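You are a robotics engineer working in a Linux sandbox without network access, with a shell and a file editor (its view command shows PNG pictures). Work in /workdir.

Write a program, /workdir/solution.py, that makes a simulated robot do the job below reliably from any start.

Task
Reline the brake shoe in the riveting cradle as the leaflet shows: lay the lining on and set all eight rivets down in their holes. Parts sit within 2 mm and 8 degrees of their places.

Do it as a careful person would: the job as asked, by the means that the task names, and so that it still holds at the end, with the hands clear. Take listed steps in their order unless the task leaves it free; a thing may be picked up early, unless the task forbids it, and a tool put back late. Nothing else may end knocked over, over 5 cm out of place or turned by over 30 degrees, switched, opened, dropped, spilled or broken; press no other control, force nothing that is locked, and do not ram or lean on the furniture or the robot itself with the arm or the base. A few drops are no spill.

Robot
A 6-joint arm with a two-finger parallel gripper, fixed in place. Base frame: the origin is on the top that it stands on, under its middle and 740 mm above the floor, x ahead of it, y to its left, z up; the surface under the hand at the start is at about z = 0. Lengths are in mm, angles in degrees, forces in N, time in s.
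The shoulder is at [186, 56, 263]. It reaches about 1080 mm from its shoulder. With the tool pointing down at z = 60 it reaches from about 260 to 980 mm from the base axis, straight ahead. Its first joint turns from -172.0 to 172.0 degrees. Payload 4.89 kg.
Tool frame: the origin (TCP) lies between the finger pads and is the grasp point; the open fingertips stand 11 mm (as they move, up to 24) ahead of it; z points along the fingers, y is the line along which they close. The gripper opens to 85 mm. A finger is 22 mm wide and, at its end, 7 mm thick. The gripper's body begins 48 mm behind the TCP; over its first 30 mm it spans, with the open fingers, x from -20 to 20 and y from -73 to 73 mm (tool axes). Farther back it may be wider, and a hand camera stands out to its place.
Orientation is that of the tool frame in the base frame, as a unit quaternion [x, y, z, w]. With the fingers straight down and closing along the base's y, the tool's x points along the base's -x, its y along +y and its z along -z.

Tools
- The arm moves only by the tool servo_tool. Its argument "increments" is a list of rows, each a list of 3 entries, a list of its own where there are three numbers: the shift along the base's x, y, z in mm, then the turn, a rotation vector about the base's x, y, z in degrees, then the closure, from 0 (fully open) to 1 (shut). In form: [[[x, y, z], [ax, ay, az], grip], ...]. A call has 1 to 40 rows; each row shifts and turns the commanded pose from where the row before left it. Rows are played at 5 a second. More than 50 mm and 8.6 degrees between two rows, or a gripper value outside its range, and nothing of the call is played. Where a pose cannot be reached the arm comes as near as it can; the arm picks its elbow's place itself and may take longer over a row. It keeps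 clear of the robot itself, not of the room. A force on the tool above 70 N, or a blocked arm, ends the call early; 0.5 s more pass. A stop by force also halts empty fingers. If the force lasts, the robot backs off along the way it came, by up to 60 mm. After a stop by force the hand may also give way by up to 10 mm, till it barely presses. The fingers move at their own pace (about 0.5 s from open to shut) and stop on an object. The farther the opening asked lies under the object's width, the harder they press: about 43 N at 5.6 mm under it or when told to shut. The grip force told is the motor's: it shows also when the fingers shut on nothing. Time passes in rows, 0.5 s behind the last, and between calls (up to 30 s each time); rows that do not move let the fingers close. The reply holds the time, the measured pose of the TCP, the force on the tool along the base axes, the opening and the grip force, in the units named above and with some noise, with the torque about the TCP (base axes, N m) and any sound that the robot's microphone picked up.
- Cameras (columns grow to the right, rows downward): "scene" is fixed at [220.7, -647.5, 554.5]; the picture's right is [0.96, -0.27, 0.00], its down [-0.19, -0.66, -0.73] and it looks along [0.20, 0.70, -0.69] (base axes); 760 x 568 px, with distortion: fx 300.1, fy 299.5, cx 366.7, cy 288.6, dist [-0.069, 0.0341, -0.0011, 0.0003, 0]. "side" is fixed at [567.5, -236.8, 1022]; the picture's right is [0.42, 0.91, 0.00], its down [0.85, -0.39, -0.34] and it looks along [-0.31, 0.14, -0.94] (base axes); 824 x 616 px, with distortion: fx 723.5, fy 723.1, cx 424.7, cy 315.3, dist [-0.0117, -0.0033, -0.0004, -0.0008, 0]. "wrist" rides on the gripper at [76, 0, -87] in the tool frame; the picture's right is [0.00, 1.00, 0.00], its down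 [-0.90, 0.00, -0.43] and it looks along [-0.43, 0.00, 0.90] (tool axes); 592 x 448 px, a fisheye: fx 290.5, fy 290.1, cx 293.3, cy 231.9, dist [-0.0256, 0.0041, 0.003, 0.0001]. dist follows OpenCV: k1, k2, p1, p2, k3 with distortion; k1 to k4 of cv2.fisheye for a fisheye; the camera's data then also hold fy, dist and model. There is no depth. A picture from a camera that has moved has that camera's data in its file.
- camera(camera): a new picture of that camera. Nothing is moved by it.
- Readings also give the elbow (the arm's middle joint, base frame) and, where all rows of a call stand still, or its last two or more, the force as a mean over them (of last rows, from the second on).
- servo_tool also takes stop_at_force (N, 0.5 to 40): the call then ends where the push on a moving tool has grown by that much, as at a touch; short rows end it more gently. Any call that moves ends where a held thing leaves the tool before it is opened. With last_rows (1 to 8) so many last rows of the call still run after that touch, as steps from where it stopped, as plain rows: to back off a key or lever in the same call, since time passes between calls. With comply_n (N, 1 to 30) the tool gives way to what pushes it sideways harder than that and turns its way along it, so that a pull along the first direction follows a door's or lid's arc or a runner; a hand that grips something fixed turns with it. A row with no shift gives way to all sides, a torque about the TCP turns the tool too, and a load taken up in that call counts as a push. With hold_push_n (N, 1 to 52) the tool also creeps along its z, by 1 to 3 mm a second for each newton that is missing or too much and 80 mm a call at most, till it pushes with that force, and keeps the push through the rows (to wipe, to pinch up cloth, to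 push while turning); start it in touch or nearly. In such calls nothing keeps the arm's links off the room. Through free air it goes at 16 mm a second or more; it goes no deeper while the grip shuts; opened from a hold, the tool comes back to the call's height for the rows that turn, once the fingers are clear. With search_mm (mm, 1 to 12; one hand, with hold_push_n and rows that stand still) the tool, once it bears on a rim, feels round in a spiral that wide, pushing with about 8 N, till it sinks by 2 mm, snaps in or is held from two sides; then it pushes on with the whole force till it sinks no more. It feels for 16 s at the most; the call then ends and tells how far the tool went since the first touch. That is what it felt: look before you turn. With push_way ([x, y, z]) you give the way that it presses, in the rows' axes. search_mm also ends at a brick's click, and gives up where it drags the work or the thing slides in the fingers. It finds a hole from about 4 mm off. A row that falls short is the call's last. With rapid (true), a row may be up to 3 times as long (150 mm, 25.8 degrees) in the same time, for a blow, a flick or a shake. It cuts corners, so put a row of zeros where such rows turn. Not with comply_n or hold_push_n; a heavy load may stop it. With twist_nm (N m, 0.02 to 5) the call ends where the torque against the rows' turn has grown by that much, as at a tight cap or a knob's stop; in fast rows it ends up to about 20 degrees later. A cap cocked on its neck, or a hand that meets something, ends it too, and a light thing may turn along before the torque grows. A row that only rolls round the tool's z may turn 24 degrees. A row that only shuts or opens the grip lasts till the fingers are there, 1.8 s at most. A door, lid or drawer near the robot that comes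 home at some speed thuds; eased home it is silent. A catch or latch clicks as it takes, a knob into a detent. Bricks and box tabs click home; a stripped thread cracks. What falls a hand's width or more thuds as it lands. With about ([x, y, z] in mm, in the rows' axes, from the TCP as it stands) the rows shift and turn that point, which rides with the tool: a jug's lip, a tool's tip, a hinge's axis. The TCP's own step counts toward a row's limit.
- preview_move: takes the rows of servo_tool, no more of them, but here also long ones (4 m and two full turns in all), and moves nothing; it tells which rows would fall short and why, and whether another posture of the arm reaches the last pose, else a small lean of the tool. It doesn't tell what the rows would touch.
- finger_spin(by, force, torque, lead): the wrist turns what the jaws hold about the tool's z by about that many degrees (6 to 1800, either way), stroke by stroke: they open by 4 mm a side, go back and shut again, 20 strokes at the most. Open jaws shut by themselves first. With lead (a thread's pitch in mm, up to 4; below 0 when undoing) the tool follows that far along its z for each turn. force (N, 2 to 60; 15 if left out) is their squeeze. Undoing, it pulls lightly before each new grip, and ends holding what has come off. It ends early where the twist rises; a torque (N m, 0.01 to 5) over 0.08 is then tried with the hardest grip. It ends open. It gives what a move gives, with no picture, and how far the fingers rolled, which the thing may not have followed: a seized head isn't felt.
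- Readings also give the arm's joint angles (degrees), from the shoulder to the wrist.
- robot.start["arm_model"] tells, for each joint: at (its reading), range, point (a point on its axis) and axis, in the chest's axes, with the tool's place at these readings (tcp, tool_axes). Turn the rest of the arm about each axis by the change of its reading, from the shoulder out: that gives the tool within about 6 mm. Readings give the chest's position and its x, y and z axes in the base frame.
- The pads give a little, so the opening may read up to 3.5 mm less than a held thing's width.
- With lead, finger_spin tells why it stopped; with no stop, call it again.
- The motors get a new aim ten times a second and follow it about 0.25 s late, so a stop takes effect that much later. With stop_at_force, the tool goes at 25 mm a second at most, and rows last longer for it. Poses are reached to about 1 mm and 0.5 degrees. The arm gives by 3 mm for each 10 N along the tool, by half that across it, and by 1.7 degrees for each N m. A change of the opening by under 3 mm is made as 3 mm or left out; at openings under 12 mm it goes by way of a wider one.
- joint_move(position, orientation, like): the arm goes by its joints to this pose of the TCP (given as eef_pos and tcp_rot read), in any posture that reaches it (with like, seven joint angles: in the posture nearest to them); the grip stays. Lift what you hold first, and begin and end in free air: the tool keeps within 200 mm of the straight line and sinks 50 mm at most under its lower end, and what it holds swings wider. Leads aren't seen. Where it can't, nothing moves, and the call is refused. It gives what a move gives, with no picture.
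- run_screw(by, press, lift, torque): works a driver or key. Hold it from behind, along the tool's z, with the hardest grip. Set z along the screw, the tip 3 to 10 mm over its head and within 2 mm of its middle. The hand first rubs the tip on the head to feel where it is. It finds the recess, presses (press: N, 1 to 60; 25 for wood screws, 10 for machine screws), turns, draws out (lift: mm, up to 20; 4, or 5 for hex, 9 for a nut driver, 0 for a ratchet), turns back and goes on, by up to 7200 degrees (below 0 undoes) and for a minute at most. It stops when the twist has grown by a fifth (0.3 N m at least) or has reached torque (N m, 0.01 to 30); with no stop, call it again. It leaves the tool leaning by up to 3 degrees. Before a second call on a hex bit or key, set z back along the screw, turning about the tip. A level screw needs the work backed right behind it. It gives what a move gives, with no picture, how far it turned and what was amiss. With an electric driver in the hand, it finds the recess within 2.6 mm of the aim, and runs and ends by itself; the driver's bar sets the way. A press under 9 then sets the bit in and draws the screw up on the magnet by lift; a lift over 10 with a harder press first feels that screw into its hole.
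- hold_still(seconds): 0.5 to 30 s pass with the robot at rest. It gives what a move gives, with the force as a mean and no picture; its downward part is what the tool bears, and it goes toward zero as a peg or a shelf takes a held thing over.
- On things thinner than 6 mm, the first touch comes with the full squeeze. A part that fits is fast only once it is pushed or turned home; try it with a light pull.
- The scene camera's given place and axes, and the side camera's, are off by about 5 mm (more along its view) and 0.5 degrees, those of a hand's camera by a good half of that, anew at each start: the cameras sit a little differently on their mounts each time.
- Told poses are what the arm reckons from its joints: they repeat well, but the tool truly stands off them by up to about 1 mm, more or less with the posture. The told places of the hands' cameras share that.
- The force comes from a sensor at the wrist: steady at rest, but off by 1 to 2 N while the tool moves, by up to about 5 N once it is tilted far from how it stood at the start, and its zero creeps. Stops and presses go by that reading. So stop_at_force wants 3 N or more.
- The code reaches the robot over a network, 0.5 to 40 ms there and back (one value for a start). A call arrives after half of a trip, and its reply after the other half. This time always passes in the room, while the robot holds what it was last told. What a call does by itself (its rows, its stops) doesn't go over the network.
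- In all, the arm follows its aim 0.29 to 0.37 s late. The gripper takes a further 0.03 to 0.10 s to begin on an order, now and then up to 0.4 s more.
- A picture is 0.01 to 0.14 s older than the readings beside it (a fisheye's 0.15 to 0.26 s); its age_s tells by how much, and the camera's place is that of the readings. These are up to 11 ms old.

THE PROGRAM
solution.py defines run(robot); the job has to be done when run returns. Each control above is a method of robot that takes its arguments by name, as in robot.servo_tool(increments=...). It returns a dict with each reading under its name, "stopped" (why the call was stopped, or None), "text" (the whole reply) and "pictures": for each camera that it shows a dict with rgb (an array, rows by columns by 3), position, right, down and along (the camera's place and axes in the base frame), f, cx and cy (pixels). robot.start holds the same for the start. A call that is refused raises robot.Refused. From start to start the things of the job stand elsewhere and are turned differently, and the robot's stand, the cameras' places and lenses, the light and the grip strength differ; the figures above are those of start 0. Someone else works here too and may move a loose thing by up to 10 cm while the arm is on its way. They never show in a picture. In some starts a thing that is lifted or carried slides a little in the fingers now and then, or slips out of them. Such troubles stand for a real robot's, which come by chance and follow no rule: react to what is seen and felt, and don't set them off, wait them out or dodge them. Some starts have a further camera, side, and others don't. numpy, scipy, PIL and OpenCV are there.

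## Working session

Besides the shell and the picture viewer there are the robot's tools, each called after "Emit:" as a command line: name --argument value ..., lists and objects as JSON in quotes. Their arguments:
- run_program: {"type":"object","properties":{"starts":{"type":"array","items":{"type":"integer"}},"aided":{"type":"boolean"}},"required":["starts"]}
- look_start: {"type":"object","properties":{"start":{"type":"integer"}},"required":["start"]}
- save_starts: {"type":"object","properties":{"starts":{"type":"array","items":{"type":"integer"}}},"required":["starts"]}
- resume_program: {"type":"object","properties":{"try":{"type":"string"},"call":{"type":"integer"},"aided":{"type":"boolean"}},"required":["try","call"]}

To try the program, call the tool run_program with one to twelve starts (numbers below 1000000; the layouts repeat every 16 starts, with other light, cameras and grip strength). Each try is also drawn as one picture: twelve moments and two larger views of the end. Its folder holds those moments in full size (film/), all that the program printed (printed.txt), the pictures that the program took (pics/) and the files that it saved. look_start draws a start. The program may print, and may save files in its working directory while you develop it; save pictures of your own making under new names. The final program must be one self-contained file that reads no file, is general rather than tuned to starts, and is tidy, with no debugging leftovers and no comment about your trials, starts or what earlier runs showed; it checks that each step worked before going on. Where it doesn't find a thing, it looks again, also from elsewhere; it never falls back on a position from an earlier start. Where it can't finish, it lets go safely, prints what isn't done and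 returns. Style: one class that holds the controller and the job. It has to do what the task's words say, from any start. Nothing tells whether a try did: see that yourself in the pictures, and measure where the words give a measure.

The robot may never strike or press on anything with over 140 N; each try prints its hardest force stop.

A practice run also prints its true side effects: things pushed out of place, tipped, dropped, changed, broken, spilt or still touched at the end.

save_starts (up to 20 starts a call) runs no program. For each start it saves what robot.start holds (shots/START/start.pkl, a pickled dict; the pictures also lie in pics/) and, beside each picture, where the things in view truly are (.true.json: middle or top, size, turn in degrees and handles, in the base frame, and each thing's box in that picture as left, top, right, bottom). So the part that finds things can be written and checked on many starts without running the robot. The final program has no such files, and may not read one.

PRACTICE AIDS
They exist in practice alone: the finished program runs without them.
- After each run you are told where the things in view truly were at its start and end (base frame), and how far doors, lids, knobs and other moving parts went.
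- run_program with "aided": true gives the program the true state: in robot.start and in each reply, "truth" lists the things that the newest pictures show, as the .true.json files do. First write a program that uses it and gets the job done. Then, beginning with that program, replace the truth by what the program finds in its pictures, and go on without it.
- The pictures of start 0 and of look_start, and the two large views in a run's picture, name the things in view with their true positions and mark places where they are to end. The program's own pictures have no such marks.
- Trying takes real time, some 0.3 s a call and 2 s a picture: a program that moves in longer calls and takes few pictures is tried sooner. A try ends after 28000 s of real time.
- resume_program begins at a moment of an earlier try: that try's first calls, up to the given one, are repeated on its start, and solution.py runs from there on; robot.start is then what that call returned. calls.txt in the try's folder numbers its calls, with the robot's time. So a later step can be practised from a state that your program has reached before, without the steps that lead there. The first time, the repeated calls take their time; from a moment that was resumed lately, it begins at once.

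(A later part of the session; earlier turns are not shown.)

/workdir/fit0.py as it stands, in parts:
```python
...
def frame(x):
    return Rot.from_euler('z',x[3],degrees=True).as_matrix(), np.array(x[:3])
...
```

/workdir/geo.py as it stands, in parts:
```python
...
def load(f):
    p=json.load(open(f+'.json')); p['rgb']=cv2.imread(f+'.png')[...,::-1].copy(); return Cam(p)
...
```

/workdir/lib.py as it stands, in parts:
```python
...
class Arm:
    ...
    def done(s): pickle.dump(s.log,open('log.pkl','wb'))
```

```bash
cd /workdir; mkdir -p parts; cat > parts/a_head.py <<'E'
"""Reline a brake shoe: lay the lining on the shoe, then set the four inner and four outer rivets.

Lengths are in mm, angles in degrees, forces in N. A pose is a 4 x 4 matrix in the base frame.
The frames of the cradle and the lining have x along the arch and their origin at its crown;
a rivet's frame has its origin on top of the head and z pointing away from the shank.
"""
from types import SimpleNamespace

import cv2
import numpy as np
from scipy import ndimage
from scipy.optimize import least_squares
from scipy.spatial.transform import Rotation

# The parts.
SHOE_RADIUS, SHOE_CROWN, SHOE_BORE = 166.0, 97.5, 4.4
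LINING_RADIUS, LINING_THICK, LINING_HALF_WIDTH, LINING_HALF_ARC = 177.5, 11.5, 28.0, 32.0
LINING_RISE, COUNTERBORE = 40.0, 8.6
HOLES = [(angle, side) for angle in (-9, 9, -27, 27) for side in (-16, 16)]
HEAD_RADIUS, HEAD_THICK, SHANK_RADIUS, RIVET_LENGTH = 8.0, 3.0, 4.0, 21.0
LYING_TILT, LYING_HEIGHT = 77.5, 8.5
BOARD_TOP, RIVET_BOARD_HALF, LINING_BOARD_HALF = 12.0, (100.0, 100.0), (110.0, 100.0)
CRADLE_BASE = (125.0, 55.0, 15.0)

# The robot.
FULL_OPENING, PAD_HALF_WIDTH = 85.0, 11.0
SHOULDER = np.array([60.0, 0.0, 263.0])
UPPER_ARM, FOREARM, ARM_OFFSET, WRIST_LINK, HAND_LENGTH = 425.0, 392.0, 134.0, 100.0, 242.0
JOINT_LOW = np.array([-165.0, -90.0, 10.0, -60.0, 15.0, -170.0])
JOINT_HIGH = np.array([165.0, 105.0, 158.0, 225.0, 165.0, 170.0])
POST = np.array([-88.0, -170.0])
UP = np.array([0.0, 0.0, 1.0])


class Trouble(Exception):
    """A step could not be done."""


# ---------------------------------------------------------------- geometry

def shift(x=0.0, y=0.0, z=0.0):
    pose = np.eye(4)
    pose[:3, 3] = x, y, z
    return pose


def turn(x=0.0, y=0.0, z=0.0):
    """The pose that turns by this rotation vector."""
    pose = np.eye(4)
    pose[:3, :3] = cv2.Rodrigues(np.radians([x, y, z]))[0]
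    return pose


def nudge(six):
    return shift(*six[:3]) @ turn(*six[3:6])


def inverse(pose):
    return np.linalg.inv(pose)


def carry(pose, points):
    """Points of a frame (or of several frames) in the frame's parent."""
    points = np.asarray(points, float)
    if pose.ndim == 2:
        return points @ pose[:3, :3].T + pose[:3, 3]
    return points @ pose[:, :3, :3].swapaxes(1, 2) + pose[:, None, :3, 3]


def unit(vectors):
    return vectors / (np.linalg.norm(vectors, axis=-1, keepdims=True) + 1e-12)


def heading(vector):
    return float(np.degrees(np.arctan2(vector[1], vector[0])))


def wrap(angle, period=360.0):
    return (angle + period / 2) % period - period / 2


def difference(start, end):
    """The shift and the rotation vector, in the parent's axes, from one pose to another."""
    spin = Rotation.from_matrix(end[:3, :3] @ start[:3, :3].T).as_rotvec(degrees=True)
    return end[:3, 3] - start[:3, 3], spin


def between(start, end, step=10.0, step_angle=4.0):
    """Poses on the straight way from start to end, without start."""
    move, spin = difference(start, end)
    count = int(max(1, np.ceil(np.linalg.norm(move) / step),
                    np.ceil(np.linalg.norm(spin) / step_angle)))
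    part = np.arange(1, count + 1)[:, None] / count
    poses = np.tile(start, (count, 1, 1))
    poses[:, :3, :3] = Rotation.from_rotvec(part * spin, degrees=True).as_matrix() @ start[:3, :3]
    poses[:, :3, 3] += part * move
    return poses


def hand_pose(point, yaw, lean=0.0):
    """Fingers down; the camera stands out towards -x at yaw 0, and a lean raises it."""
    return shift(*point) @ turn(z=yaw) @ turn(y=180.0 + lean)


def on_arch(radius, angle, side=0.0):
    """The frame on an arch's surface at this angle from its crown, z pointing outward."""
    return shift(z=-radius) @ turn(y=angle) @ shift(y=side, z=radius)


def solid(pose, half, rounding=0.0):
    """An obstacle: a box, its upright edges pushed out and rounded by so much."""
    return inverse(pose), np.array(half, float), rounding


def solid_distance(points, obstacle):
    to_local, half, rounding = obstacle
    over = np.abs(carry(to_local, points)) - half
    flat = (np.hypot(np.maximum(over[..., 0], 0), np.maximum(over[..., 1], 0))
            + np.minimum(over[..., :2].max(-1), 0) - rounding)
    return (np.hypot(np.maximum(flat, 0), np.maximum(over[..., 2], 0))
            + np.minimum(np.maximum(flat, over[..., 2]), 0))


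# ---------------------------------------------------------------- the arm's build

def fingertip(opening):
    """How far the fingertips stand ahead of the TCP."""
    return float(np.sqrt(57.5 ** 2 - (opening / 2 - 5.6) ** 2) - 33.0)


def hand_spheres(opening):
    """Fingers, links, body and camera as spheres (x, y, z, radius) in the tool frame."""
    gap, tip = opening / 2, fingertip(opening)
    half = [(x, y, z, 0) for x in (-11, 0, 11) for y in (gap, gap + 7.5) for z in (tip, tip - 10)]
    half += [(x, gap + 13, tip - back, 1) for x in (-9, 9) for back in (13, 25, 37)]
    links = ((gap + 8, tip - 45), (gap + 26, tip - 51), (gap / 2 + 42, tip / 2 - 60),
             (58, -68), (50, -85))
    half += [(x, y, z, 10) for x in (-10, 10) for y, z in links]
    middle = [(0, 0, -70, 24), (52, 0, -105, 14), (83, 0, -100, 32), (0, 0, -242, 55)]
    middle += [(0, 0, z, 43) for z in (-95, -125, -160, -200)]
    return np.array(half + [(x, -y, z, r) for x, y, z, r in half] + middle, float)


def arm_axes(first_joint):
    """The direction in which the arm reaches out, and its shoulder's axis."""
    cos, sin = np.cos(first_joint), np.sin(first_joint)
    return np.stack([cos, sin, 0 * cos], -1), np.stack([-sin, cos, 0 * cos], -1)


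def joints_of(poses):
    """Joint angles for these tool poses, with the elbow up and the wrist above the hand."""
    along = poses[:, :3, 2]
    wrist = poses[:, :3, 3] - HAND_LENGTH * along - SHOULDER
    reach = np.maximum(np.hypot(wrist[:, 0], wrist[:, 1]), ARM_OFFSET)
    first = np.arctan2(wrist[:, 1], wrist[:, 0]) - np.arcsin(ARM_OFFSET / reach)
    outward, axis = arm_axes(first)
    link = unit(np.cross(along, axis))
    end = wrist - WRIST_LINK * link
    out, height = (end * outward).sum(1), end[:, 2]
    elbow = np.arccos(np.clip((out ** 2 + height ** 2 - UPPER_ARM ** 2 - FOREARM ** 2)
                              / (2 * UPPER_ARM * FOREARM), -1, 1))
    second = np.arctan2(out, height) - np.arctan2(FOREARM * np.sin(elbow),
                                                  UPPER_ARM + FOREARM * np.cos(elbow))
    fourth = second + elbow + np.arctan2(link[:, 2], (link * outward).sum(1))
    fifth = np.arccos(np.clip((along * axis).sum(1), -1, 1))
    sixth = np.arctan2((poses[:, :3, 1] * link).sum(1), -(poses[:, :3, 0] * link).sum(1))
    return np.degrees(np.stack([first, second, elbow, fourth, fifth, sixth], 1))


def arm_of(joints):
    """Tool poses, and the places of the elbow and wrist housings, for these joint angles."""
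    first, second, elbow, fourth, fifth, sixth = np.radians(joints).T[..., None]
    outward, axis = arm_axes(first[:, 0])
    knee = SHOULDER + UPPER_ARM * (np.sin(second) * outward + np.cos(second) * UP)
    end = knee + FOREARM * (np.sin(second + elbow) * outward + np.cos(second + elbow) * UP)
    pitch = fourth - second - elbow
    link = np.cos(pitch) * outward + np.sin(pitch) * UP
    along = np.cos(fifth) * axis + np.sin(fifth) * np.cross(axis, link)
    across = np.cross(link, along)
    poses = np.tile(np.eye(4), (len(joints), 1, 1))
    poses[:, :3, 0] = np.sin(sixth) * across - np.cos(sixth) * link
    poses[:, :3, 1] = np.cos(sixth) * across + np.sin(sixth) * link
    poses[:, :3, 2] = along
    poses[:, :3, 3] = end + ARM_OFFSET * axis + WRIST_LINK * link + HAND_LENGTH * along
    elbows = np.stack([knee + offset * axis for offset in (0, 70, 140)], 1)
    wrists = np.stack([end + offset * axis for offset in (0, 67, 134)], 1)
    return poses, elbows, wrists, axis


def body_room(poses, spheres):
    """For each pose, the room (in mm, roughly) left to the joints' ends and the robot's body."""
    joints = joints_of(poses)
    _, elbows, _, axis = arm_of(joints)
    points = carry(poses, spheres[:, :3])
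    offset = points - SHOULDER
    along = (offset * axis[:, None]).sum(-1)
    radial = np.linalg.norm(offset - along[..., None] * axis[:, None], axis=-1)
    housing = np.hypot(np.maximum(along - 205, 0), np.maximum(radial - 62, 0)) - 27
    column = np.hypot(offset[..., 0], offset[..., 1]) - 88
    plate = solid_distance(points, solid(shift(10, -40, 85), (140, 170, 15))) - 5
    bulk = np.where(spheres[:, 3] > 20, spheres[:, 3] - 12, spheres[:, 3])
    hand = np.minimum(np.minimum(housing, column) - bulk, plate - spheres[:, 3]).min(1)
    post = np.linalg.norm(elbows[..., :2] - POST, axis=-1).min(1) - 110
    ends = 5 * np.minimum(joints - JOINT_LOW, JOINT_HIGH - joints).min(1)
    return np.minimum(np.minimum(hand, post), ends)
E
cat > /tmp/a.py <<'E'
exec(open('/workdir/parts/a_head.py').read())
import pickle
np.set_printoptions(precision=2,suppress=True,linewidth=170)
T=np.array([hand_pose((340,-100,150),-60,20),hand_pose((300,200,50),100,-20)@turn(x=15)])
J=joints_of(T); print(J, abs(arm_of(J)[0]-T).max())
D=pickle.load(open('/workdir/prev.pkl','rb'))
e=[]
for way,k,why,sh in D:
    if k>3:
        p=way[k-1][0]; u=way[k-2][0]-p; u/=np.linalg.norm(u); T=shift(*(p+u*sh)); T[:3,:3]=Rotation.from_quat(way[k-1][1]).as_matrix()
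        e.append(body_room(T[None],hand_spheres(25))[0])
print(np.percentile(e,[0,5,25,50,75,95,98,99,100]))
# feasibility of insertion poses
for c in (-75,-25,25):
  for ang,side in HOLES:
    H=shift(310,c,109)@turn(z=-90)@on_arch(LINING_RADIUS,ang,side)
    print(c,ang,side,[int(body_room(np.array([H@hand_pose((0,0,z),y+90) for z in (25,45,80)]),hand_spheres(20)).min()) for y in (0,-45,-90,-135,180,135,90,45)])
E
python3 /tmp/a.py
```

```text
[[ -49.69   -4.61  139.27  114.95   86.49    9.7 ]
 [  -7.33   36.74  170.    216.04   66.89 -102.76]] 1.064108801074326e-10
[-64.94 -16.96  -7.7   -5.9   -4.48  -2.3   -0.41   0.07  13.14]
-75 -9 -16 [-17, -17, -17, -17, -17, -17, -17, -17]
-75 -9 16 [3, 3, 3, 3, 3, 3, 3, 3]
-75 9 -16 [19, 19, 19, 19, 19, 19, 19, 19]
-75 9 16 [37, 37, 37, 37, 37, 0, 37, 37]
-75 -27 -16 [-10, -10, -10, -10, -47, -10, -10, -10]
-75 -27 16 [11, 11, 11, 11, -47, 11, 11, 11]
-75 27 -16 [81, 81, 81, 81, 81, 81, 27, 81]
-75 27 16 [96, 96, 96, 96, 96, 69, 48, 96]
-25 -9 -16 [-13, -13, -13, -13, -13, -13, -13, -13]
-25 -9 16 [6, 6, 6, 6, 6, 6, 6, 6]
-25 9 -16 [5, 5, 5, 5, 5, -2, 5, 5]
-25 9 16 [23, 23, 23, 23, 23, -33, 23, 23]
-25 -27 -16 [13, 13, 13, 13, 5, 13, 13, 13]
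-25 -27 16 [32, 32, 32, 32, 0, 32, 32, 32]
-25 27 -16 [54, 54, 54, 54, 54, 54, 39, 54]
-25 27 16 [70, 70, 70, 70, 70, 52, 63, 70]
25 -9 -16 [-3, -3, -3, -3, -10, -3, -3, -3]
25 -9 16 [16, 16, 16, 16, -15, 16, 16, 16]
25 9 -16 [-4, -9, -4, -4, -4, -48, -4, -4]
25 9 16 [14, 14, 14, 14, 14, -31, 14, 14]
25 -27 -16 [40, 40, 40, 40, 40, 40, 40, 40]
25 -27 16 [57, 57, 57, 53, 49, 57, 57, 57]
25 27 -16 [30, 25, 29, 30, 30, 30, 30, 30]
25 27 16 [47, 47, 47, 47, 47, 31, 47, 47]
```

```bash
cd /workdir; cat > parts/m_motion.py <<'E'

# ---------------------------------------------------------------- the job

class Reliner:
    """The controller, what it knows of the bench, and the job."""

    def __init__(self, robot):
        self.robot = robot
        self.reading = robot.start
        self.aim = self.pose()
        self.opening = FULL_OPENING
        self.load = np.zeros((0, 4))
        self.obstacles = {}
        self.mount = np.eye(4)

    # ------------------------------------------------------------ moving

    def pose(self):
        pose = shift(*self.reading["eef_pos"])
        pose[:3, :3] = Rotation.from_quat(self.reading["tcp_rot"]).as_matrix()
        return pose

    def rows(self, poses):
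        grip = float(np.clip(1 - self.opening / FULL_OPENING, 0, 1))
        steps = map(difference, [self.aim, *poses[:-1]], poses)
        return [[move.tolist(), spin.tolist(), grip] for move, spin in steps]

    def play(self, poses, rest=1, **options):
        """Run through the poses, a row each. Tell whether a force ended the move early."""
        poses = list(poses) + [poses[-1]] * rest
        for first in range(0, len(poses), 40):
            part = poses[first:first + 40]
            self.reading = self.robot.servo_tool(increments=self.rows(part), **options)
            self.aim = part[-1]
            move, spin = difference(self.aim, self.pose())
            short = np.linalg.norm(move) > 6 or np.linalg.norm(spin) > 3
            if self.reading["stopped"] or short:
                self.aim = self.pose()
                if self.reading["stopped"] and options:
                    return True
                raise Trouble(self.reading["stopped"] or "the arm fell short of its aim")
        return False

    def line(self, goal, step=20.0, rest=1, **options):
        return self.play(between(self.aim, goal, step, 6.0), rest, **options)

    def grip(self, opening):
        self.opening = opening
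        self.play([self.aim], rest=3)
        return self.reading["opening"]

    def room(self, poses, opening, ignore=(), load=None):
        """For each pose, the least distance of hand, load and wrist from the bench's things."""
        spheres = np.vstack([hand_spheres(opening), self.load if load is None else load])
        wrists = arm_of(joints_of(poses))[2]
        points = np.concatenate([carry(poses, spheres[:, :3]), wrists], 1)
        radii = np.concatenate([spheres[:, 3], [60.0] * 3])
        distance = points[..., 2].copy()
        for name, solids in self.obstacles.items():
            if name not in ignore:
                for obstacle in solids:
                    np.minimum(distance, solid_distance(points, obstacle), out=distance)
        return (distance - radii).min(1)

    def in_reach(self, poses):
        """Ask the robot whether it can run through these poses."""
        picked = np.unique(np.linspace(0, len(poses) - 1, 40).round().astype(int))
        try:
            reply = self.robot.preview_move(increments=self.rows([poses[i] for i in picked]))
        except self.robot.Refused:
            return False
        return "fall short" not in reply["text"]

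    @staticmethod
    def sweep(stops):
        """Poses along the joints' straight way through the stops, none too far for a row."""
        joints = joints_of(np.array(stops))
        poses = []
        for start, end in zip(joints[:-1], joints[1:]):
            fine = arm_of(np.linspace(start, end, 21))[0]
            steps = [difference(a, b) for a, b in zip(fine[:-1], fine[1:])]
            need = max(max(np.linalg.norm(move) / 40, np.linalg.norm(spin) / 7.5)
                       for move, spin in steps)
            poses += list(arm_of(np.linspace(start, end, int(20 * need) + 2)[1:])[0])
        return np.array(poses)

    @staticmethod
    def perch(pose, height, reach):
        """An upright pose aloft, near the given one and with the hand's joint turned alike."""
        joints = joints_of(pose[None])[0]
        way = unit(pose[:2, 3] - SHOULDER[:2])
        upright = hand_pose((*(SHOULDER[:2] + reach * way), height), 0.0)
        upright_joints = joints_of(upright[None])
        upright_joints[0, 5] = joints[5]
        return arm_of(upright_joints)[0][0]

    def route(self, goal):
        """A way to the goal that keeps clear of the bench's things and the robot, or None."""
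        ends = np.array([self.aim, goal])
        spheres = np.vstack([hand_spheres(self.opening), self.load])
        least_room = min(20.0, self.room(ends, self.opening).min() - 2)
        least_body = min(0.0, body_room(ends, spheres).min() - 1)
        choices = [[]]
        for height, reach in ((200, 320), (260, 330), (200, 380), (330, 350), (380, 420)):
            out, back = self.perch(self.aim, height, reach), self.perch(goal, height, reach)
            choices += [[back], [out], [out, back]]
        for vias in choices:
            poses = self.sweep([self.aim, *vias, goal])
            if (body_room(poses, spheres).min() >= least_body
                    and self.room(poses, self.opening).min() >= least_room
                    and self.in_reach(poses)):
                return poses
        return None

    def travel(self, goal):
        poses = self.route(goal)
        if poses is None:
            raise Trouble("no free way for the arm")
        self.play(poses, rest=2)
E
cat > solution.py <<'E'
exec(open('/workdir/parts/a_head.py').read()); exec(open('/workdir/parts/m_motion.py').read())
import pickle
def run(robot):
    a=Reliner(robot); log=[]; T={}
    def pic(n):
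        r=robot.camera(camera='wrist'); p=r['pictures']['wrist']
        log.append((n,{k:v for k,v in a.reading.items() if k not in('pictures','truth')},p,r['truth']))
        for t in r['truth']: T[t['name'],tuple(t['centre'])]=t
    a.line(shift(z=390-a.aim[2,3]+1)@a.aim,40)
    a.travel(hand_pose((400,0,380),0)); pic('over')
    get=lambda n:[t for k,t in T.items() if n in k[0]]
    c=get('cradle')[0]; C=shift(*c['centre'][:2],0)@turn(z=c['yaw']); yaw=c['yaw']+90
    a.obstacles={'c':[solid(C,(125,55,110))],'l':[solid(C@shift(0,260,0),(260,110,270))]}
    for u,g in ((270,85),(40,50),(-200,25)):
        a.opening=g; a.travel(hand_pose(carry(C,(u,55,285)),yaw)); pic('survey')
    a.opening=85
    l=get('new brake')[0]
    a.travel(hand_pose((*l['centre'][:2],190),l['yaw'])); pic('lining')
    a.travel(hand_pose((*l['centre'][:2],115),l['yaw'])); pic('lining')
    a.travel(hand_pose(carry(C,(0,70,170)),yaw)); pic('cradle')
    a.opening=70
    a.travel(hand_pose(carry(C,(25,25,175)),yaw-90)); pic('cradle')
    rng=np.random.default_rng(int(abs(robot.start['eef_pos'][0])*10))
    rv=get('brass'); rv.sort(key=lambda t:-t['tilt']+rng.random())
    a.opening=30
    a.obstacles['l']=[solid(C@shift(0,290,0),(260,110,270))]
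    for t in rv[:4]:
        for h in (110,60)+((80,) if t['tilt'] else ()):
            for k in range(200):
                G=hand_pose(t['centre'],rng.uniform(-180,180),rng.choice([0,10,-10,15,20]))@shift(z=-h-15)
                if body_room(G[None],hand_spheres(30))[0]>3 and a.room(G[None],30)[0]>12 and G[0,3]<9999:
                    try: a.travel(G); pic('rivet')
                    except Trouble as e: print(e)
                    break
    pickle.dump((log,list(T.values())),open('log.pkl','wb'))
E
```

```text
(no output)
```

Emit:
run_program --starts '[19,20,21,27]' --aided true

```text
start 19: the program ran to its end; ended at 55 s after 46 calls; force stops 0; side effects: none; picture: runs/007_start19/film.png
truly, at the start (base frame, mm): new brake lining middle [293.0, 307.0, 32.0], turned -98.0 degrees; brass rivet middle [256.0, -127.0, 6.0], turned 170.0 degrees; brass rivet middle [392.0, 155.0, 10.0], turned -168.0 degrees; brass rivet middle [224.0, -53.0, 10.0], turned 32.0 degrees; brass rivet middle [332.0, -218.0, 22.0], turned -90.0 degrees; brass rivet middle [168.0, -317.0, 10.0], turned 104.0 degrees; brass rivet middle [332.0, -264.0, 22.0], turned -90.0 degrees; brass rivet middle [252.0, -345.0, 10.0], turned -135.0 degrees; brass rivet middle [409.0, -174.0, 22.0], turned 101.0 degrees; relining leaflet middle [552.0, 62.0, 133.0], turned -89.0 degrees; lining board middle [313.0, 304.0, 6.0], turned -98.0 degrees; riveting cradle middle [310.0, 25.0, 49.0], turned -90.0 degrees
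truly, at the end (base frame, mm): new brake lining middle [293.0, 307.0, 32.0], turned -98.0 degrees; brass rivet middle [256.0, -127.0, 6.0], turned 170.0 degrees; brass rivet middle [392.0, 155.0, 10.0], turned -168.0 degrees; brass rivet middle [224.0, -53.0, 10.0], turned 32.0 degrees; brass rivet middle [332.0, -218.0, 22.0], turned -90.0 degrees; brass rivet middle [168.0, -317.0, 10.0], turned 104.0 degrees; brass rivet middle [332.0, -264.0, 22.0], turned -90.0 degrees; brass rivet middle [252.0, -345.0, 10.0], turned -135.0 degrees; brass rivet middle [409.0, -174.0, 22.0], turned 101.0 degrees; rivet board middle [327.0, -241.0, 10.0], turned -90.0 degrees; riveting cradle middle [310.0, 25.0, 49.0], turned -90.0 degrees

start 20: the program ran to its end; ended at 69 s after 53 calls; force stops 0; side effects: none; picture: runs/007_start20/film.png
truly, at the start (base frame, mm): new brake lining middle [287.0, 291.0, 32.0], turned -91.0 degrees; brass rivet middle [263.0, -330.0, 22.0], turned 175.0 degrees; brass rivet middle [399.0, -258.0, 22.0], turned 79.0 degrees; brass rivet middle [183.0, -297.0, 10.0], turned 118.0 degrees; brass rivet middle [342.0, -212.0, 22.0], turned -93.0 degrees; brass rivet middle [190.0, -222.0, 10.0], turned -162.0 degrees; brass rivet middle [340.0, -258.0, 22.0], turned -93.0 degrees; brass rivet middle [292.0, -378.0, 10.0], turned -53.0 degrees; brass rivet middle [414.0, -350.0, 6.0], turned 8.0 degrees; rivet board middle [336.0, -235.0, 10.0], turned -93.0 degrees; riveting cradle middle [310.0, 25.0, 49.0], turned -90.0 degrees; relining leaflet middle [562.0, 49.0, 133.0], turned -88.0 degrees
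truly, at the end (base frame, mm): new brake lining middle [287.0, 291.0, 32.0], turned -91.0 degrees; brass rivet middle [263.0, -330.0, 22.0], turned 175.0 degrees; brass rivet middle [399.0, -258.0, 22.0], turned 79.0 degrees; brass rivet middle [183.0, -297.0, 10.0], turned 118.0 degrees; brass rivet middle [342.0, -212.0, 22.0], turned -93.0 degrees; brass rivet middle [190.0, -222.0, 10.0], turned -162.0 degrees; brass rivet middle [340.0, -258.0, 22.0], turned -93.0 degrees; brass rivet middle [292.0, -378.0, 10.0], turned -53.0 degrees; brass rivet middle [414.0, -350.0, 6.0], turned 8.0 degrees; rivet board middle [336.0, -235.0, 10.0], turned -93.0 degrees; new pad board middle [220.0, -230.0, -163.0], turned -90.0 degrees; riveting cradle middle [310.0, 25.0, 49.0], turned -90.0 degrees; yellow scrap tray middle [515.0, -230.0, -160.0], turned -90.0 degrees

start 21: the program ran to its end; ended at 69 s after 52 calls; force stops 0; side effects: none; picture: runs/007_start21/film.png
truly, at the start (base frame, mm): new brake lining middle [294.0, 209.0, 32.0], turned -91.0 degrees; brass rivet middle [212.0, -205.0, 10.0], turned -178.0 degrees; brass rivet middle [403.0, -9.0, 10.0], turned 104.0 degrees; brass rivet middle [238.0, -446.0, 6.0], turned 68.0 degrees; brass rivet middle [320.0, -312.0, 22.0], turned -90.0 degrees; brass rivet middle [286.0, -293.0, 22.0], turned 132.0 degrees; brass rivet middle [320.0, -358.0, 22.0], turned -90.0 degrees; brass rivet middle [179.0, -419.0, 10.0], turned 23.0 degrees; brass rivet middle [347.0, -442.0, 10.0], turned 125.0 degrees; rivet board middle [315.0, -335.0, 10.0], turned -90.0 degrees
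truly, at the end (base frame, mm): new brake lining middle [294.0, 209.0, 32.0], turned -91.0 degrees; brass rivet middle [212.0, -205.0, 10.0], turned -178.0 degrees; brass rivet middle [403.0, -9.0, 10.0], turned 104.0 degrees; brass rivet middle [238.0, -446.0, 6.0], turned 68.0 degrees; brass rivet middle [320.0, -312.0, 22.0], turned -90.0 degrees; brass rivet middle [286.0, -293.0, 22.0], turned 132.0 degrees; brass rivet middle [320.0, -358.0, 22.0], turned -90.0 degrees; brass rivet middle [179.0, -419.0, 10.0], turned 23.0 degrees; brass rivet middle [347.0, -442.0, 10.0], turned 125.0 degrees; rivet board middle [315.0, -335.0, 10.0], turned -90.0 degrees; riveting cradle middle [310.0, -75.0, 49.0], turned -90.0 degrees; relining leaflet middle [575.0, -107.0, 133.0], turned -91.0 degrees

start 27: the program crashed; ended at 10 s after 15 calls; force stops 0; side effects: none; picture: runs/007_start27/film.png
truly, at the start (base frame, mm): new brake lining middle [53.0, 356.0, 32.0], turned -45.0 degrees; brass rivet middle [195.0, 109.0, 10.0], turned 122.0 degrees; brass rivet middle [576.0, -66.0, 10.0], turned 143.0 degrees; brass rivet middle [532.0, -102.0, 22.0], turned -16.0 degrees; brass rivet middle [474.0, 14.0, 22.0], turned -41.0 degrees; brass rivet middle [433.0, -72.0, 22.0], turned -133.0 degrees; brass rivet middle [508.0, -16.0, 22.0], turned -41.0 degrees; brass rivet middle [460.0, -124.0, 10.0], turned -52.0 degrees; brass rivet middle [505.0, 111.0, 22.0], turned -52.0 degrees; relining leaflet middle [435.0, 384.0, 133.0], turned -45.0 degrees; riveting cradle middle [272.0, 166.0, 49.0], turned -45.0 degrees; lining board middle [67.0, 371.0, 6.0], turned -45.0 degrees
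truly, at the end (base frame, mm): new brake lining middle [53.0, 356.0, 32.0], turned -45.0 degrees; brass rivet middle [195.0, 109.0, 10.0], turned 122.0 degrees; brass rivet middle [576.0, -66.0, 10.0], turned 143.0 degrees; brass rivet middle [532.0, -102.0, 22.0], turned -16.0 degrees; brass rivet middle [474.0, 14.0, 22.0], turned -41.0 degrees; brass rivet middle [433.0, -72.0, 22.0], turned -133.0 degrees; brass rivet middle [508.0, -16.0, 22.0], turned -41.0 degrees; brass rivet middle [460.0, -124.0, 10.0], turned -52.0 degrees; brass rivet middle [505.0, 111.0, 22.0], turned -52.0 degrees; riveting cradle middle [272.0, 166.0, 49.0], turned -45.0 degrees; relining leaflet middle [435.0, 384.0, 133.0], turned -45.0 degrees; rivet board middle [488.0, -4.0, 10.0], turned -41.0 degrees; lining board middle [67.0, 371.0, 6.0], turned -45.0 degrees
Traceback (most recent call last):
  File "solution.py", line 15, in run
    a.opening=g; a.travel(hand_pose(carry(C,(u,55,285)),yaw)); pic('survey')
                 ~~~~~~~~^^^^^^^^^^^^^^^^^^^^^^^^^^^^^^^^^^^^
  File "<string>", line 118, in travel
<run_path>.Trouble: no free way for the arm
```

```bash
cd /workdir; ls runs; df -h . | tail -1
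```

```text
002_start0
003_start0
004_start0
005_start0
006_start0
007_start19
007_start20
007_start21
007_start27
/dev/vda        252G  1.6G   80G   2% /
```

```bash
cd /workdir && ls && cat parts/a_head.py
```

```text
__pycache__
fit0.py
geo.py
kin.py
lib.py
mont.py
parts
pics
prev.pkl
runs
shots
solution.py
start0
v
x0.npy
zoom.py
"""Reline a brake shoe: lay the lining on the shoe, then set the four inner and four outer rivets.

Lengths are in mm, angles in degrees, forces in N. A pose is a 4 x 4 matrix in the base frame.
The frames of the cradle and the lining have x along the arch and their origin at its crown;
a rivet's frame has its origin on top of the head and z pointing away from the shank.
"""
from types import SimpleNamespace

import cv2
import numpy as np
from scipy import ndimage
from scipy.optimize import least_squares
from scipy.spatial.transform import Rotation

# The parts.
SHOE_RADIUS, SHOE_CROWN, SHOE_BORE = 166.0, 97.5, 4.4
LINING_RADIUS, LINING_THICK, LINING_HALF_WIDTH, LINING_HALF_ARC = 177.5, 11.5, 28.0, 32.0
LINING_RISE, COUNTERBORE = 40.0, 8.6
HOLES = [(angle, side) for angle in (-9, 9, -27, 27) for side in (-16, 16)]
HEAD_RADIUS, HEAD_THICK, SHANK_RADIUS, RIVET_LENGTH = 8.0, 3.0, 4.0, 21.0
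LYING_TILT, LYING_HEIGHT = 77.5, 8.5
BOARD_TOP, RIVET_BOARD_HALF, LINING_BOARD_HALF = 12.0, (100.0, 100.0), (110.0, 100.0)
CRADLE_BASE = (125.0, 55.0, 15.0)

# The robot.
FULL_OPENING, PAD_HALF_WIDTH = 85.0, 11.0
SHOULDER = np.array([60.0, 0.0, 263.0])
UPPER_ARM, FOREARM, ARM_OFFSET, WRIST_LINK, HAND_LENGTH = 425.0, 392.0, 134.0, 100.0, 242.0
JOINT_LOW = np.array([-165.0, -90.0, 10.0, -60.0, 15.0, -170.0])
JOINT_HIGH = np.array([165.0, 105.0, 158.0, 225.0, 165.0, 170.0])
POST = np.array([-88.0, -170.0])
UP = np.array([0.0, 0.0, 1.0])


class Trouble(Exception):
    """A step could not be done."""


# ---------------------------------------------------------------- geometry

def shift(x=0.0, y=0.0, z=0.0):
    pose = np.eye(4)
    pose[:3, 3] = x, y, z
    return pose


def turn(x=0.0, y=0.0, z=0.0):
    """The pose that turns by this rotation vector."""
    pose = np.eye(4)
    pose[:3, :3] = cv2.Rodrigues(np.radians([x, y, z]))[0]
    return pose


def nudge(six):
    return shift(*six[:3]) @ turn(*six[3:6])


def inverse(pose):
    return np.linalg.inv(pose)


def carry(pose, points):
    """Points of a frame (or of several frames) in the frame's parent."""
    points = np.asarray(points, float)
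    if pose.ndim == 2:
        return points @ pose[:3, :3].T + pose[:3, 3]
    return points @ pose[:, :3, :3].swapaxes(1, 2) + pose[:, None, :3, 3]


def unit(vectors):
    return vectors / (np.linalg.norm(vectors, axis=-1, keepdims=True) + 1e-12)


def heading(vector):
    return float(np.degrees(np.arctan2(vector[1], vector[0])))


def wrap(angle, period=360.0):
    return (angle + period / 2) % period - period / 2


def difference(start, end):
    """The shift and the rotation vector, in the parent's axes, from one pose to another."""
    spin = Rotation.from_matrix(end[:3, :3] @ start[:3, :3].T).as_rotvec(degrees=True)
    return end[:3, 3] - start[:3, 3], spin


def between(start, end, step=10.0, step_angle=4.0):
    """Poses on the straight way from start to end, without start."""
    move, spin = difference(start, end)
    count = int(max(1, np.ceil(np.linalg.norm(move) / step),
                    np.ceil(np.linalg.norm(spin) / step_angle)))
    part = np.arange(1, count + 1)[:, None] / count
    poses = np.tile(start, (count, 1, 1))
    poses[:, :3, :3] = Rotation.from_rotvec(part * spin, degrees=True).as_matrix() @ start[:3, :3]
    poses[:, :3, 3] += part * move
    return poses


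def hand_pose(point, yaw, lean=0.0):
    """Fingers down; the camera stands out towards -x at yaw 0, and a lean raises it."""
    return shift(*point) @ turn(z=yaw) @ turn(y=180.0 + lean)


def on_arch(radius, angle, side=0.0):
    """The frame on an arch's surface at this angle from its crown, z pointing outward."""
    return shift(z=-radius) @ turn(y=angle) @ shift(y=side, z=radius)


def solid(pose, half, rounding=0.0):
    """An obstacle: a box, its upright edges pushed out and rounded by so much."""
    return inverse(pose), np.array(half, float), rounding


def solid_distance(points, obstacle):
    to_local, half, rounding = obstacle
    over = np.abs(carry(to_local, points)) - half
    flat = (np.hypot(np.maximum(over[..., 0], 0), np.maximum(over[..., 1], 0))
            + np.minimum(over[..., :2].max(-1), 0) - rounding)
    return (np.hypot(np.maximum(flat, 0), np.maximum(over[..., 2], 0))
            + np.minimum(np.maximum(flat, over[..., 2]), 0))


# ---------------------------------------------------------------- the arm's build

def fingertip(opening):
    """How far the fingertips stand ahead of the TCP."""
    return float(np.sqrt(57.5 ** 2 - (opening / 2 - 5.6) ** 2) - 33.0)


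def hand_spheres(opening):
    """Fingers, links, body and camera as spheres (x, y, z, radius) in the tool frame."""
    gap, tip = opening / 2, fingertip(opening)
    half = [(x, y, z, 0) for x in (-11, 0, 11) for y in (gap, gap + 7.5) for z in (tip, tip - 10)]
    half += [(x, gap + 13, tip - back, 1) for x in (-9, 9) for back in (13, 25, 37)]
    links = ((gap + 8, tip - 45), (gap + 26, tip - 51), (gap / 2 + 42, tip / 2 - 60),
             (58, -68), (50, -85))
    half += [(x, y, z, 10) for x in (-10, 10) for y, z in links]
    middle = [(0, 0, -70, 24), (52, 0, -105, 14), (83, 0, -100, 32), (0, 0, -242, 55)]
    middle += [(0, 0, z, 43) for z in (-95, -125, -160, -200)]
    return np.array(half + [(x, -y, z, r) for x, y, z, r in half] + middle, float)


def arm_axes(first_joint):
    """The direction in which the arm reaches out, and its shoulder's axis."""
    cos, sin = np.cos(first_joint), np.sin(first_joint)
    return np.stack([cos, sin, 0 * cos], -1), np.stack([-sin, cos, 0 * cos], -1)


def joints_of(poses):
    """Joint angles for these tool poses, with the elbow up and the wrist above the hand."""
    along = poses[:, :3, 2]
    wrist = poses[:, :3, 3] - HAND_LENGTH * along - SHOULDER
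    reach = np.maximum(np.hypot(wrist[:, 0], wrist[:, 1]), ARM_OFFSET)
    first = np.arctan2(wrist[:, 1], wrist[:, 0]) - np.arcsin(ARM_OFFSET / reach)
    outward, axis = arm_axes(first)
    link = unit(np.cross(along, axis))
    end = wrist - WRIST_LINK * link
    out, height = (end * outward).sum(1), end[:, 2]
    elbow = np.arccos(np.clip((out ** 2 + height ** 2 - UPPER_ARM ** 2 - FOREARM ** 2)
                              / (2 * UPPER_ARM * FOREARM), -1, 1))
    second = np.arctan2(out, height) - np.arctan2(FOREARM * np.sin(elbow),
                                                  UPPER_ARM + FOREARM * np.cos(elbow))
    fourth = second + elbow + np.arctan2(link[:, 2], (link * outward).sum(1))
    fifth = np.arccos(np.clip((along * axis).sum(1), -1, 1))
    sixth = np.arctan2((poses[:, :3, 1] * link).sum(1), -(poses[:, :3, 0] * link).sum(1))
    return np.degrees(np.stack([first, second, elbow, fourth, fifth, sixth], 1))


def arm_of(joints):
    """Tool poses, and the places of the elbow and wrist housings, for these joint angles."""
    first, second, elbow, fourth, fifth, sixth = np.radians(joints).T[..., None]
    outward, axis = arm_axes(first[:, 0])
    knee = SHOULDER + UPPER_ARM * (np.sin(second) * outward + np.cos(second) * UP)
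    end = knee + FOREARM * (np.sin(second + elbow) * outward + np.cos(second + elbow) * UP)
    pitch = fourth - second - elbow
    link = np.cos(pitch) * outward + np.sin(pitch) * UP
    along = np.cos(fifth) * axis + np.sin(fifth) * np.cross(axis, link)
    across = np.cross(link, along)
    poses = np.tile(np.eye(4), (len(joints), 1, 1))
    poses[:, :3, 0] = np.sin(sixth) * across - np.cos(sixth) * link
    poses[:, :3, 1] = np.cos(sixth) * across + np.sin(sixth) * link
    poses[:, :3, 2] = along
    poses[:, :3, 3] = end + ARM_OFFSET * axis + WRIST_LINK * link + HAND_LENGTH * along
    elbows = np.stack([knee + offset * axis for offset in (0, 70, 140)], 1)
    wrists = np.stack([end + offset * axis for offset in (0, 67, 134)], 1)
    return poses, elbows, wrists, axis


def body_room(poses, spheres):
    """For each pose, the room (in mm, roughly) left to the joints' ends and the robot's body."""
    joints = joints_of(poses)
    _, elbows, _, axis = arm_of(joints)
    points = carry(poses, spheres[:, :3])
    offset = points - SHOULDER
    along = (offset * axis[:, None]).sum(-1)
    radial = np.linalg.norm(offset - along[..., None] * axis[:, None], axis=-1)
    housing = np.hypot(np.maximum(along - 205, 0), np.maximum(radial - 62, 0)) - 27
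    column = np.hypot(offset[..., 0], offset[..., 1]) - 88
    plate = solid_distance(points, solid(shift(10, -40, 85), (140, 170, 15))) - 5
    bulk = np.where(spheres[:, 3] > 20, spheres[:, 3] - 12, spheres[:, 3])
    hand = np.minimum(np.minimum(housing, column) - bulk, plate - spheres[:, 3]).min(1)
    post = np.linalg.norm(elbows[..., :2] - POST, axis=-1).min(1) - 110
    ends = 5 * np.minimum(joints - JOINT_LOW, JOINT_HIGH - joints).min(1)
    return np.minimum(np.minimum(hand, post), ends)
```

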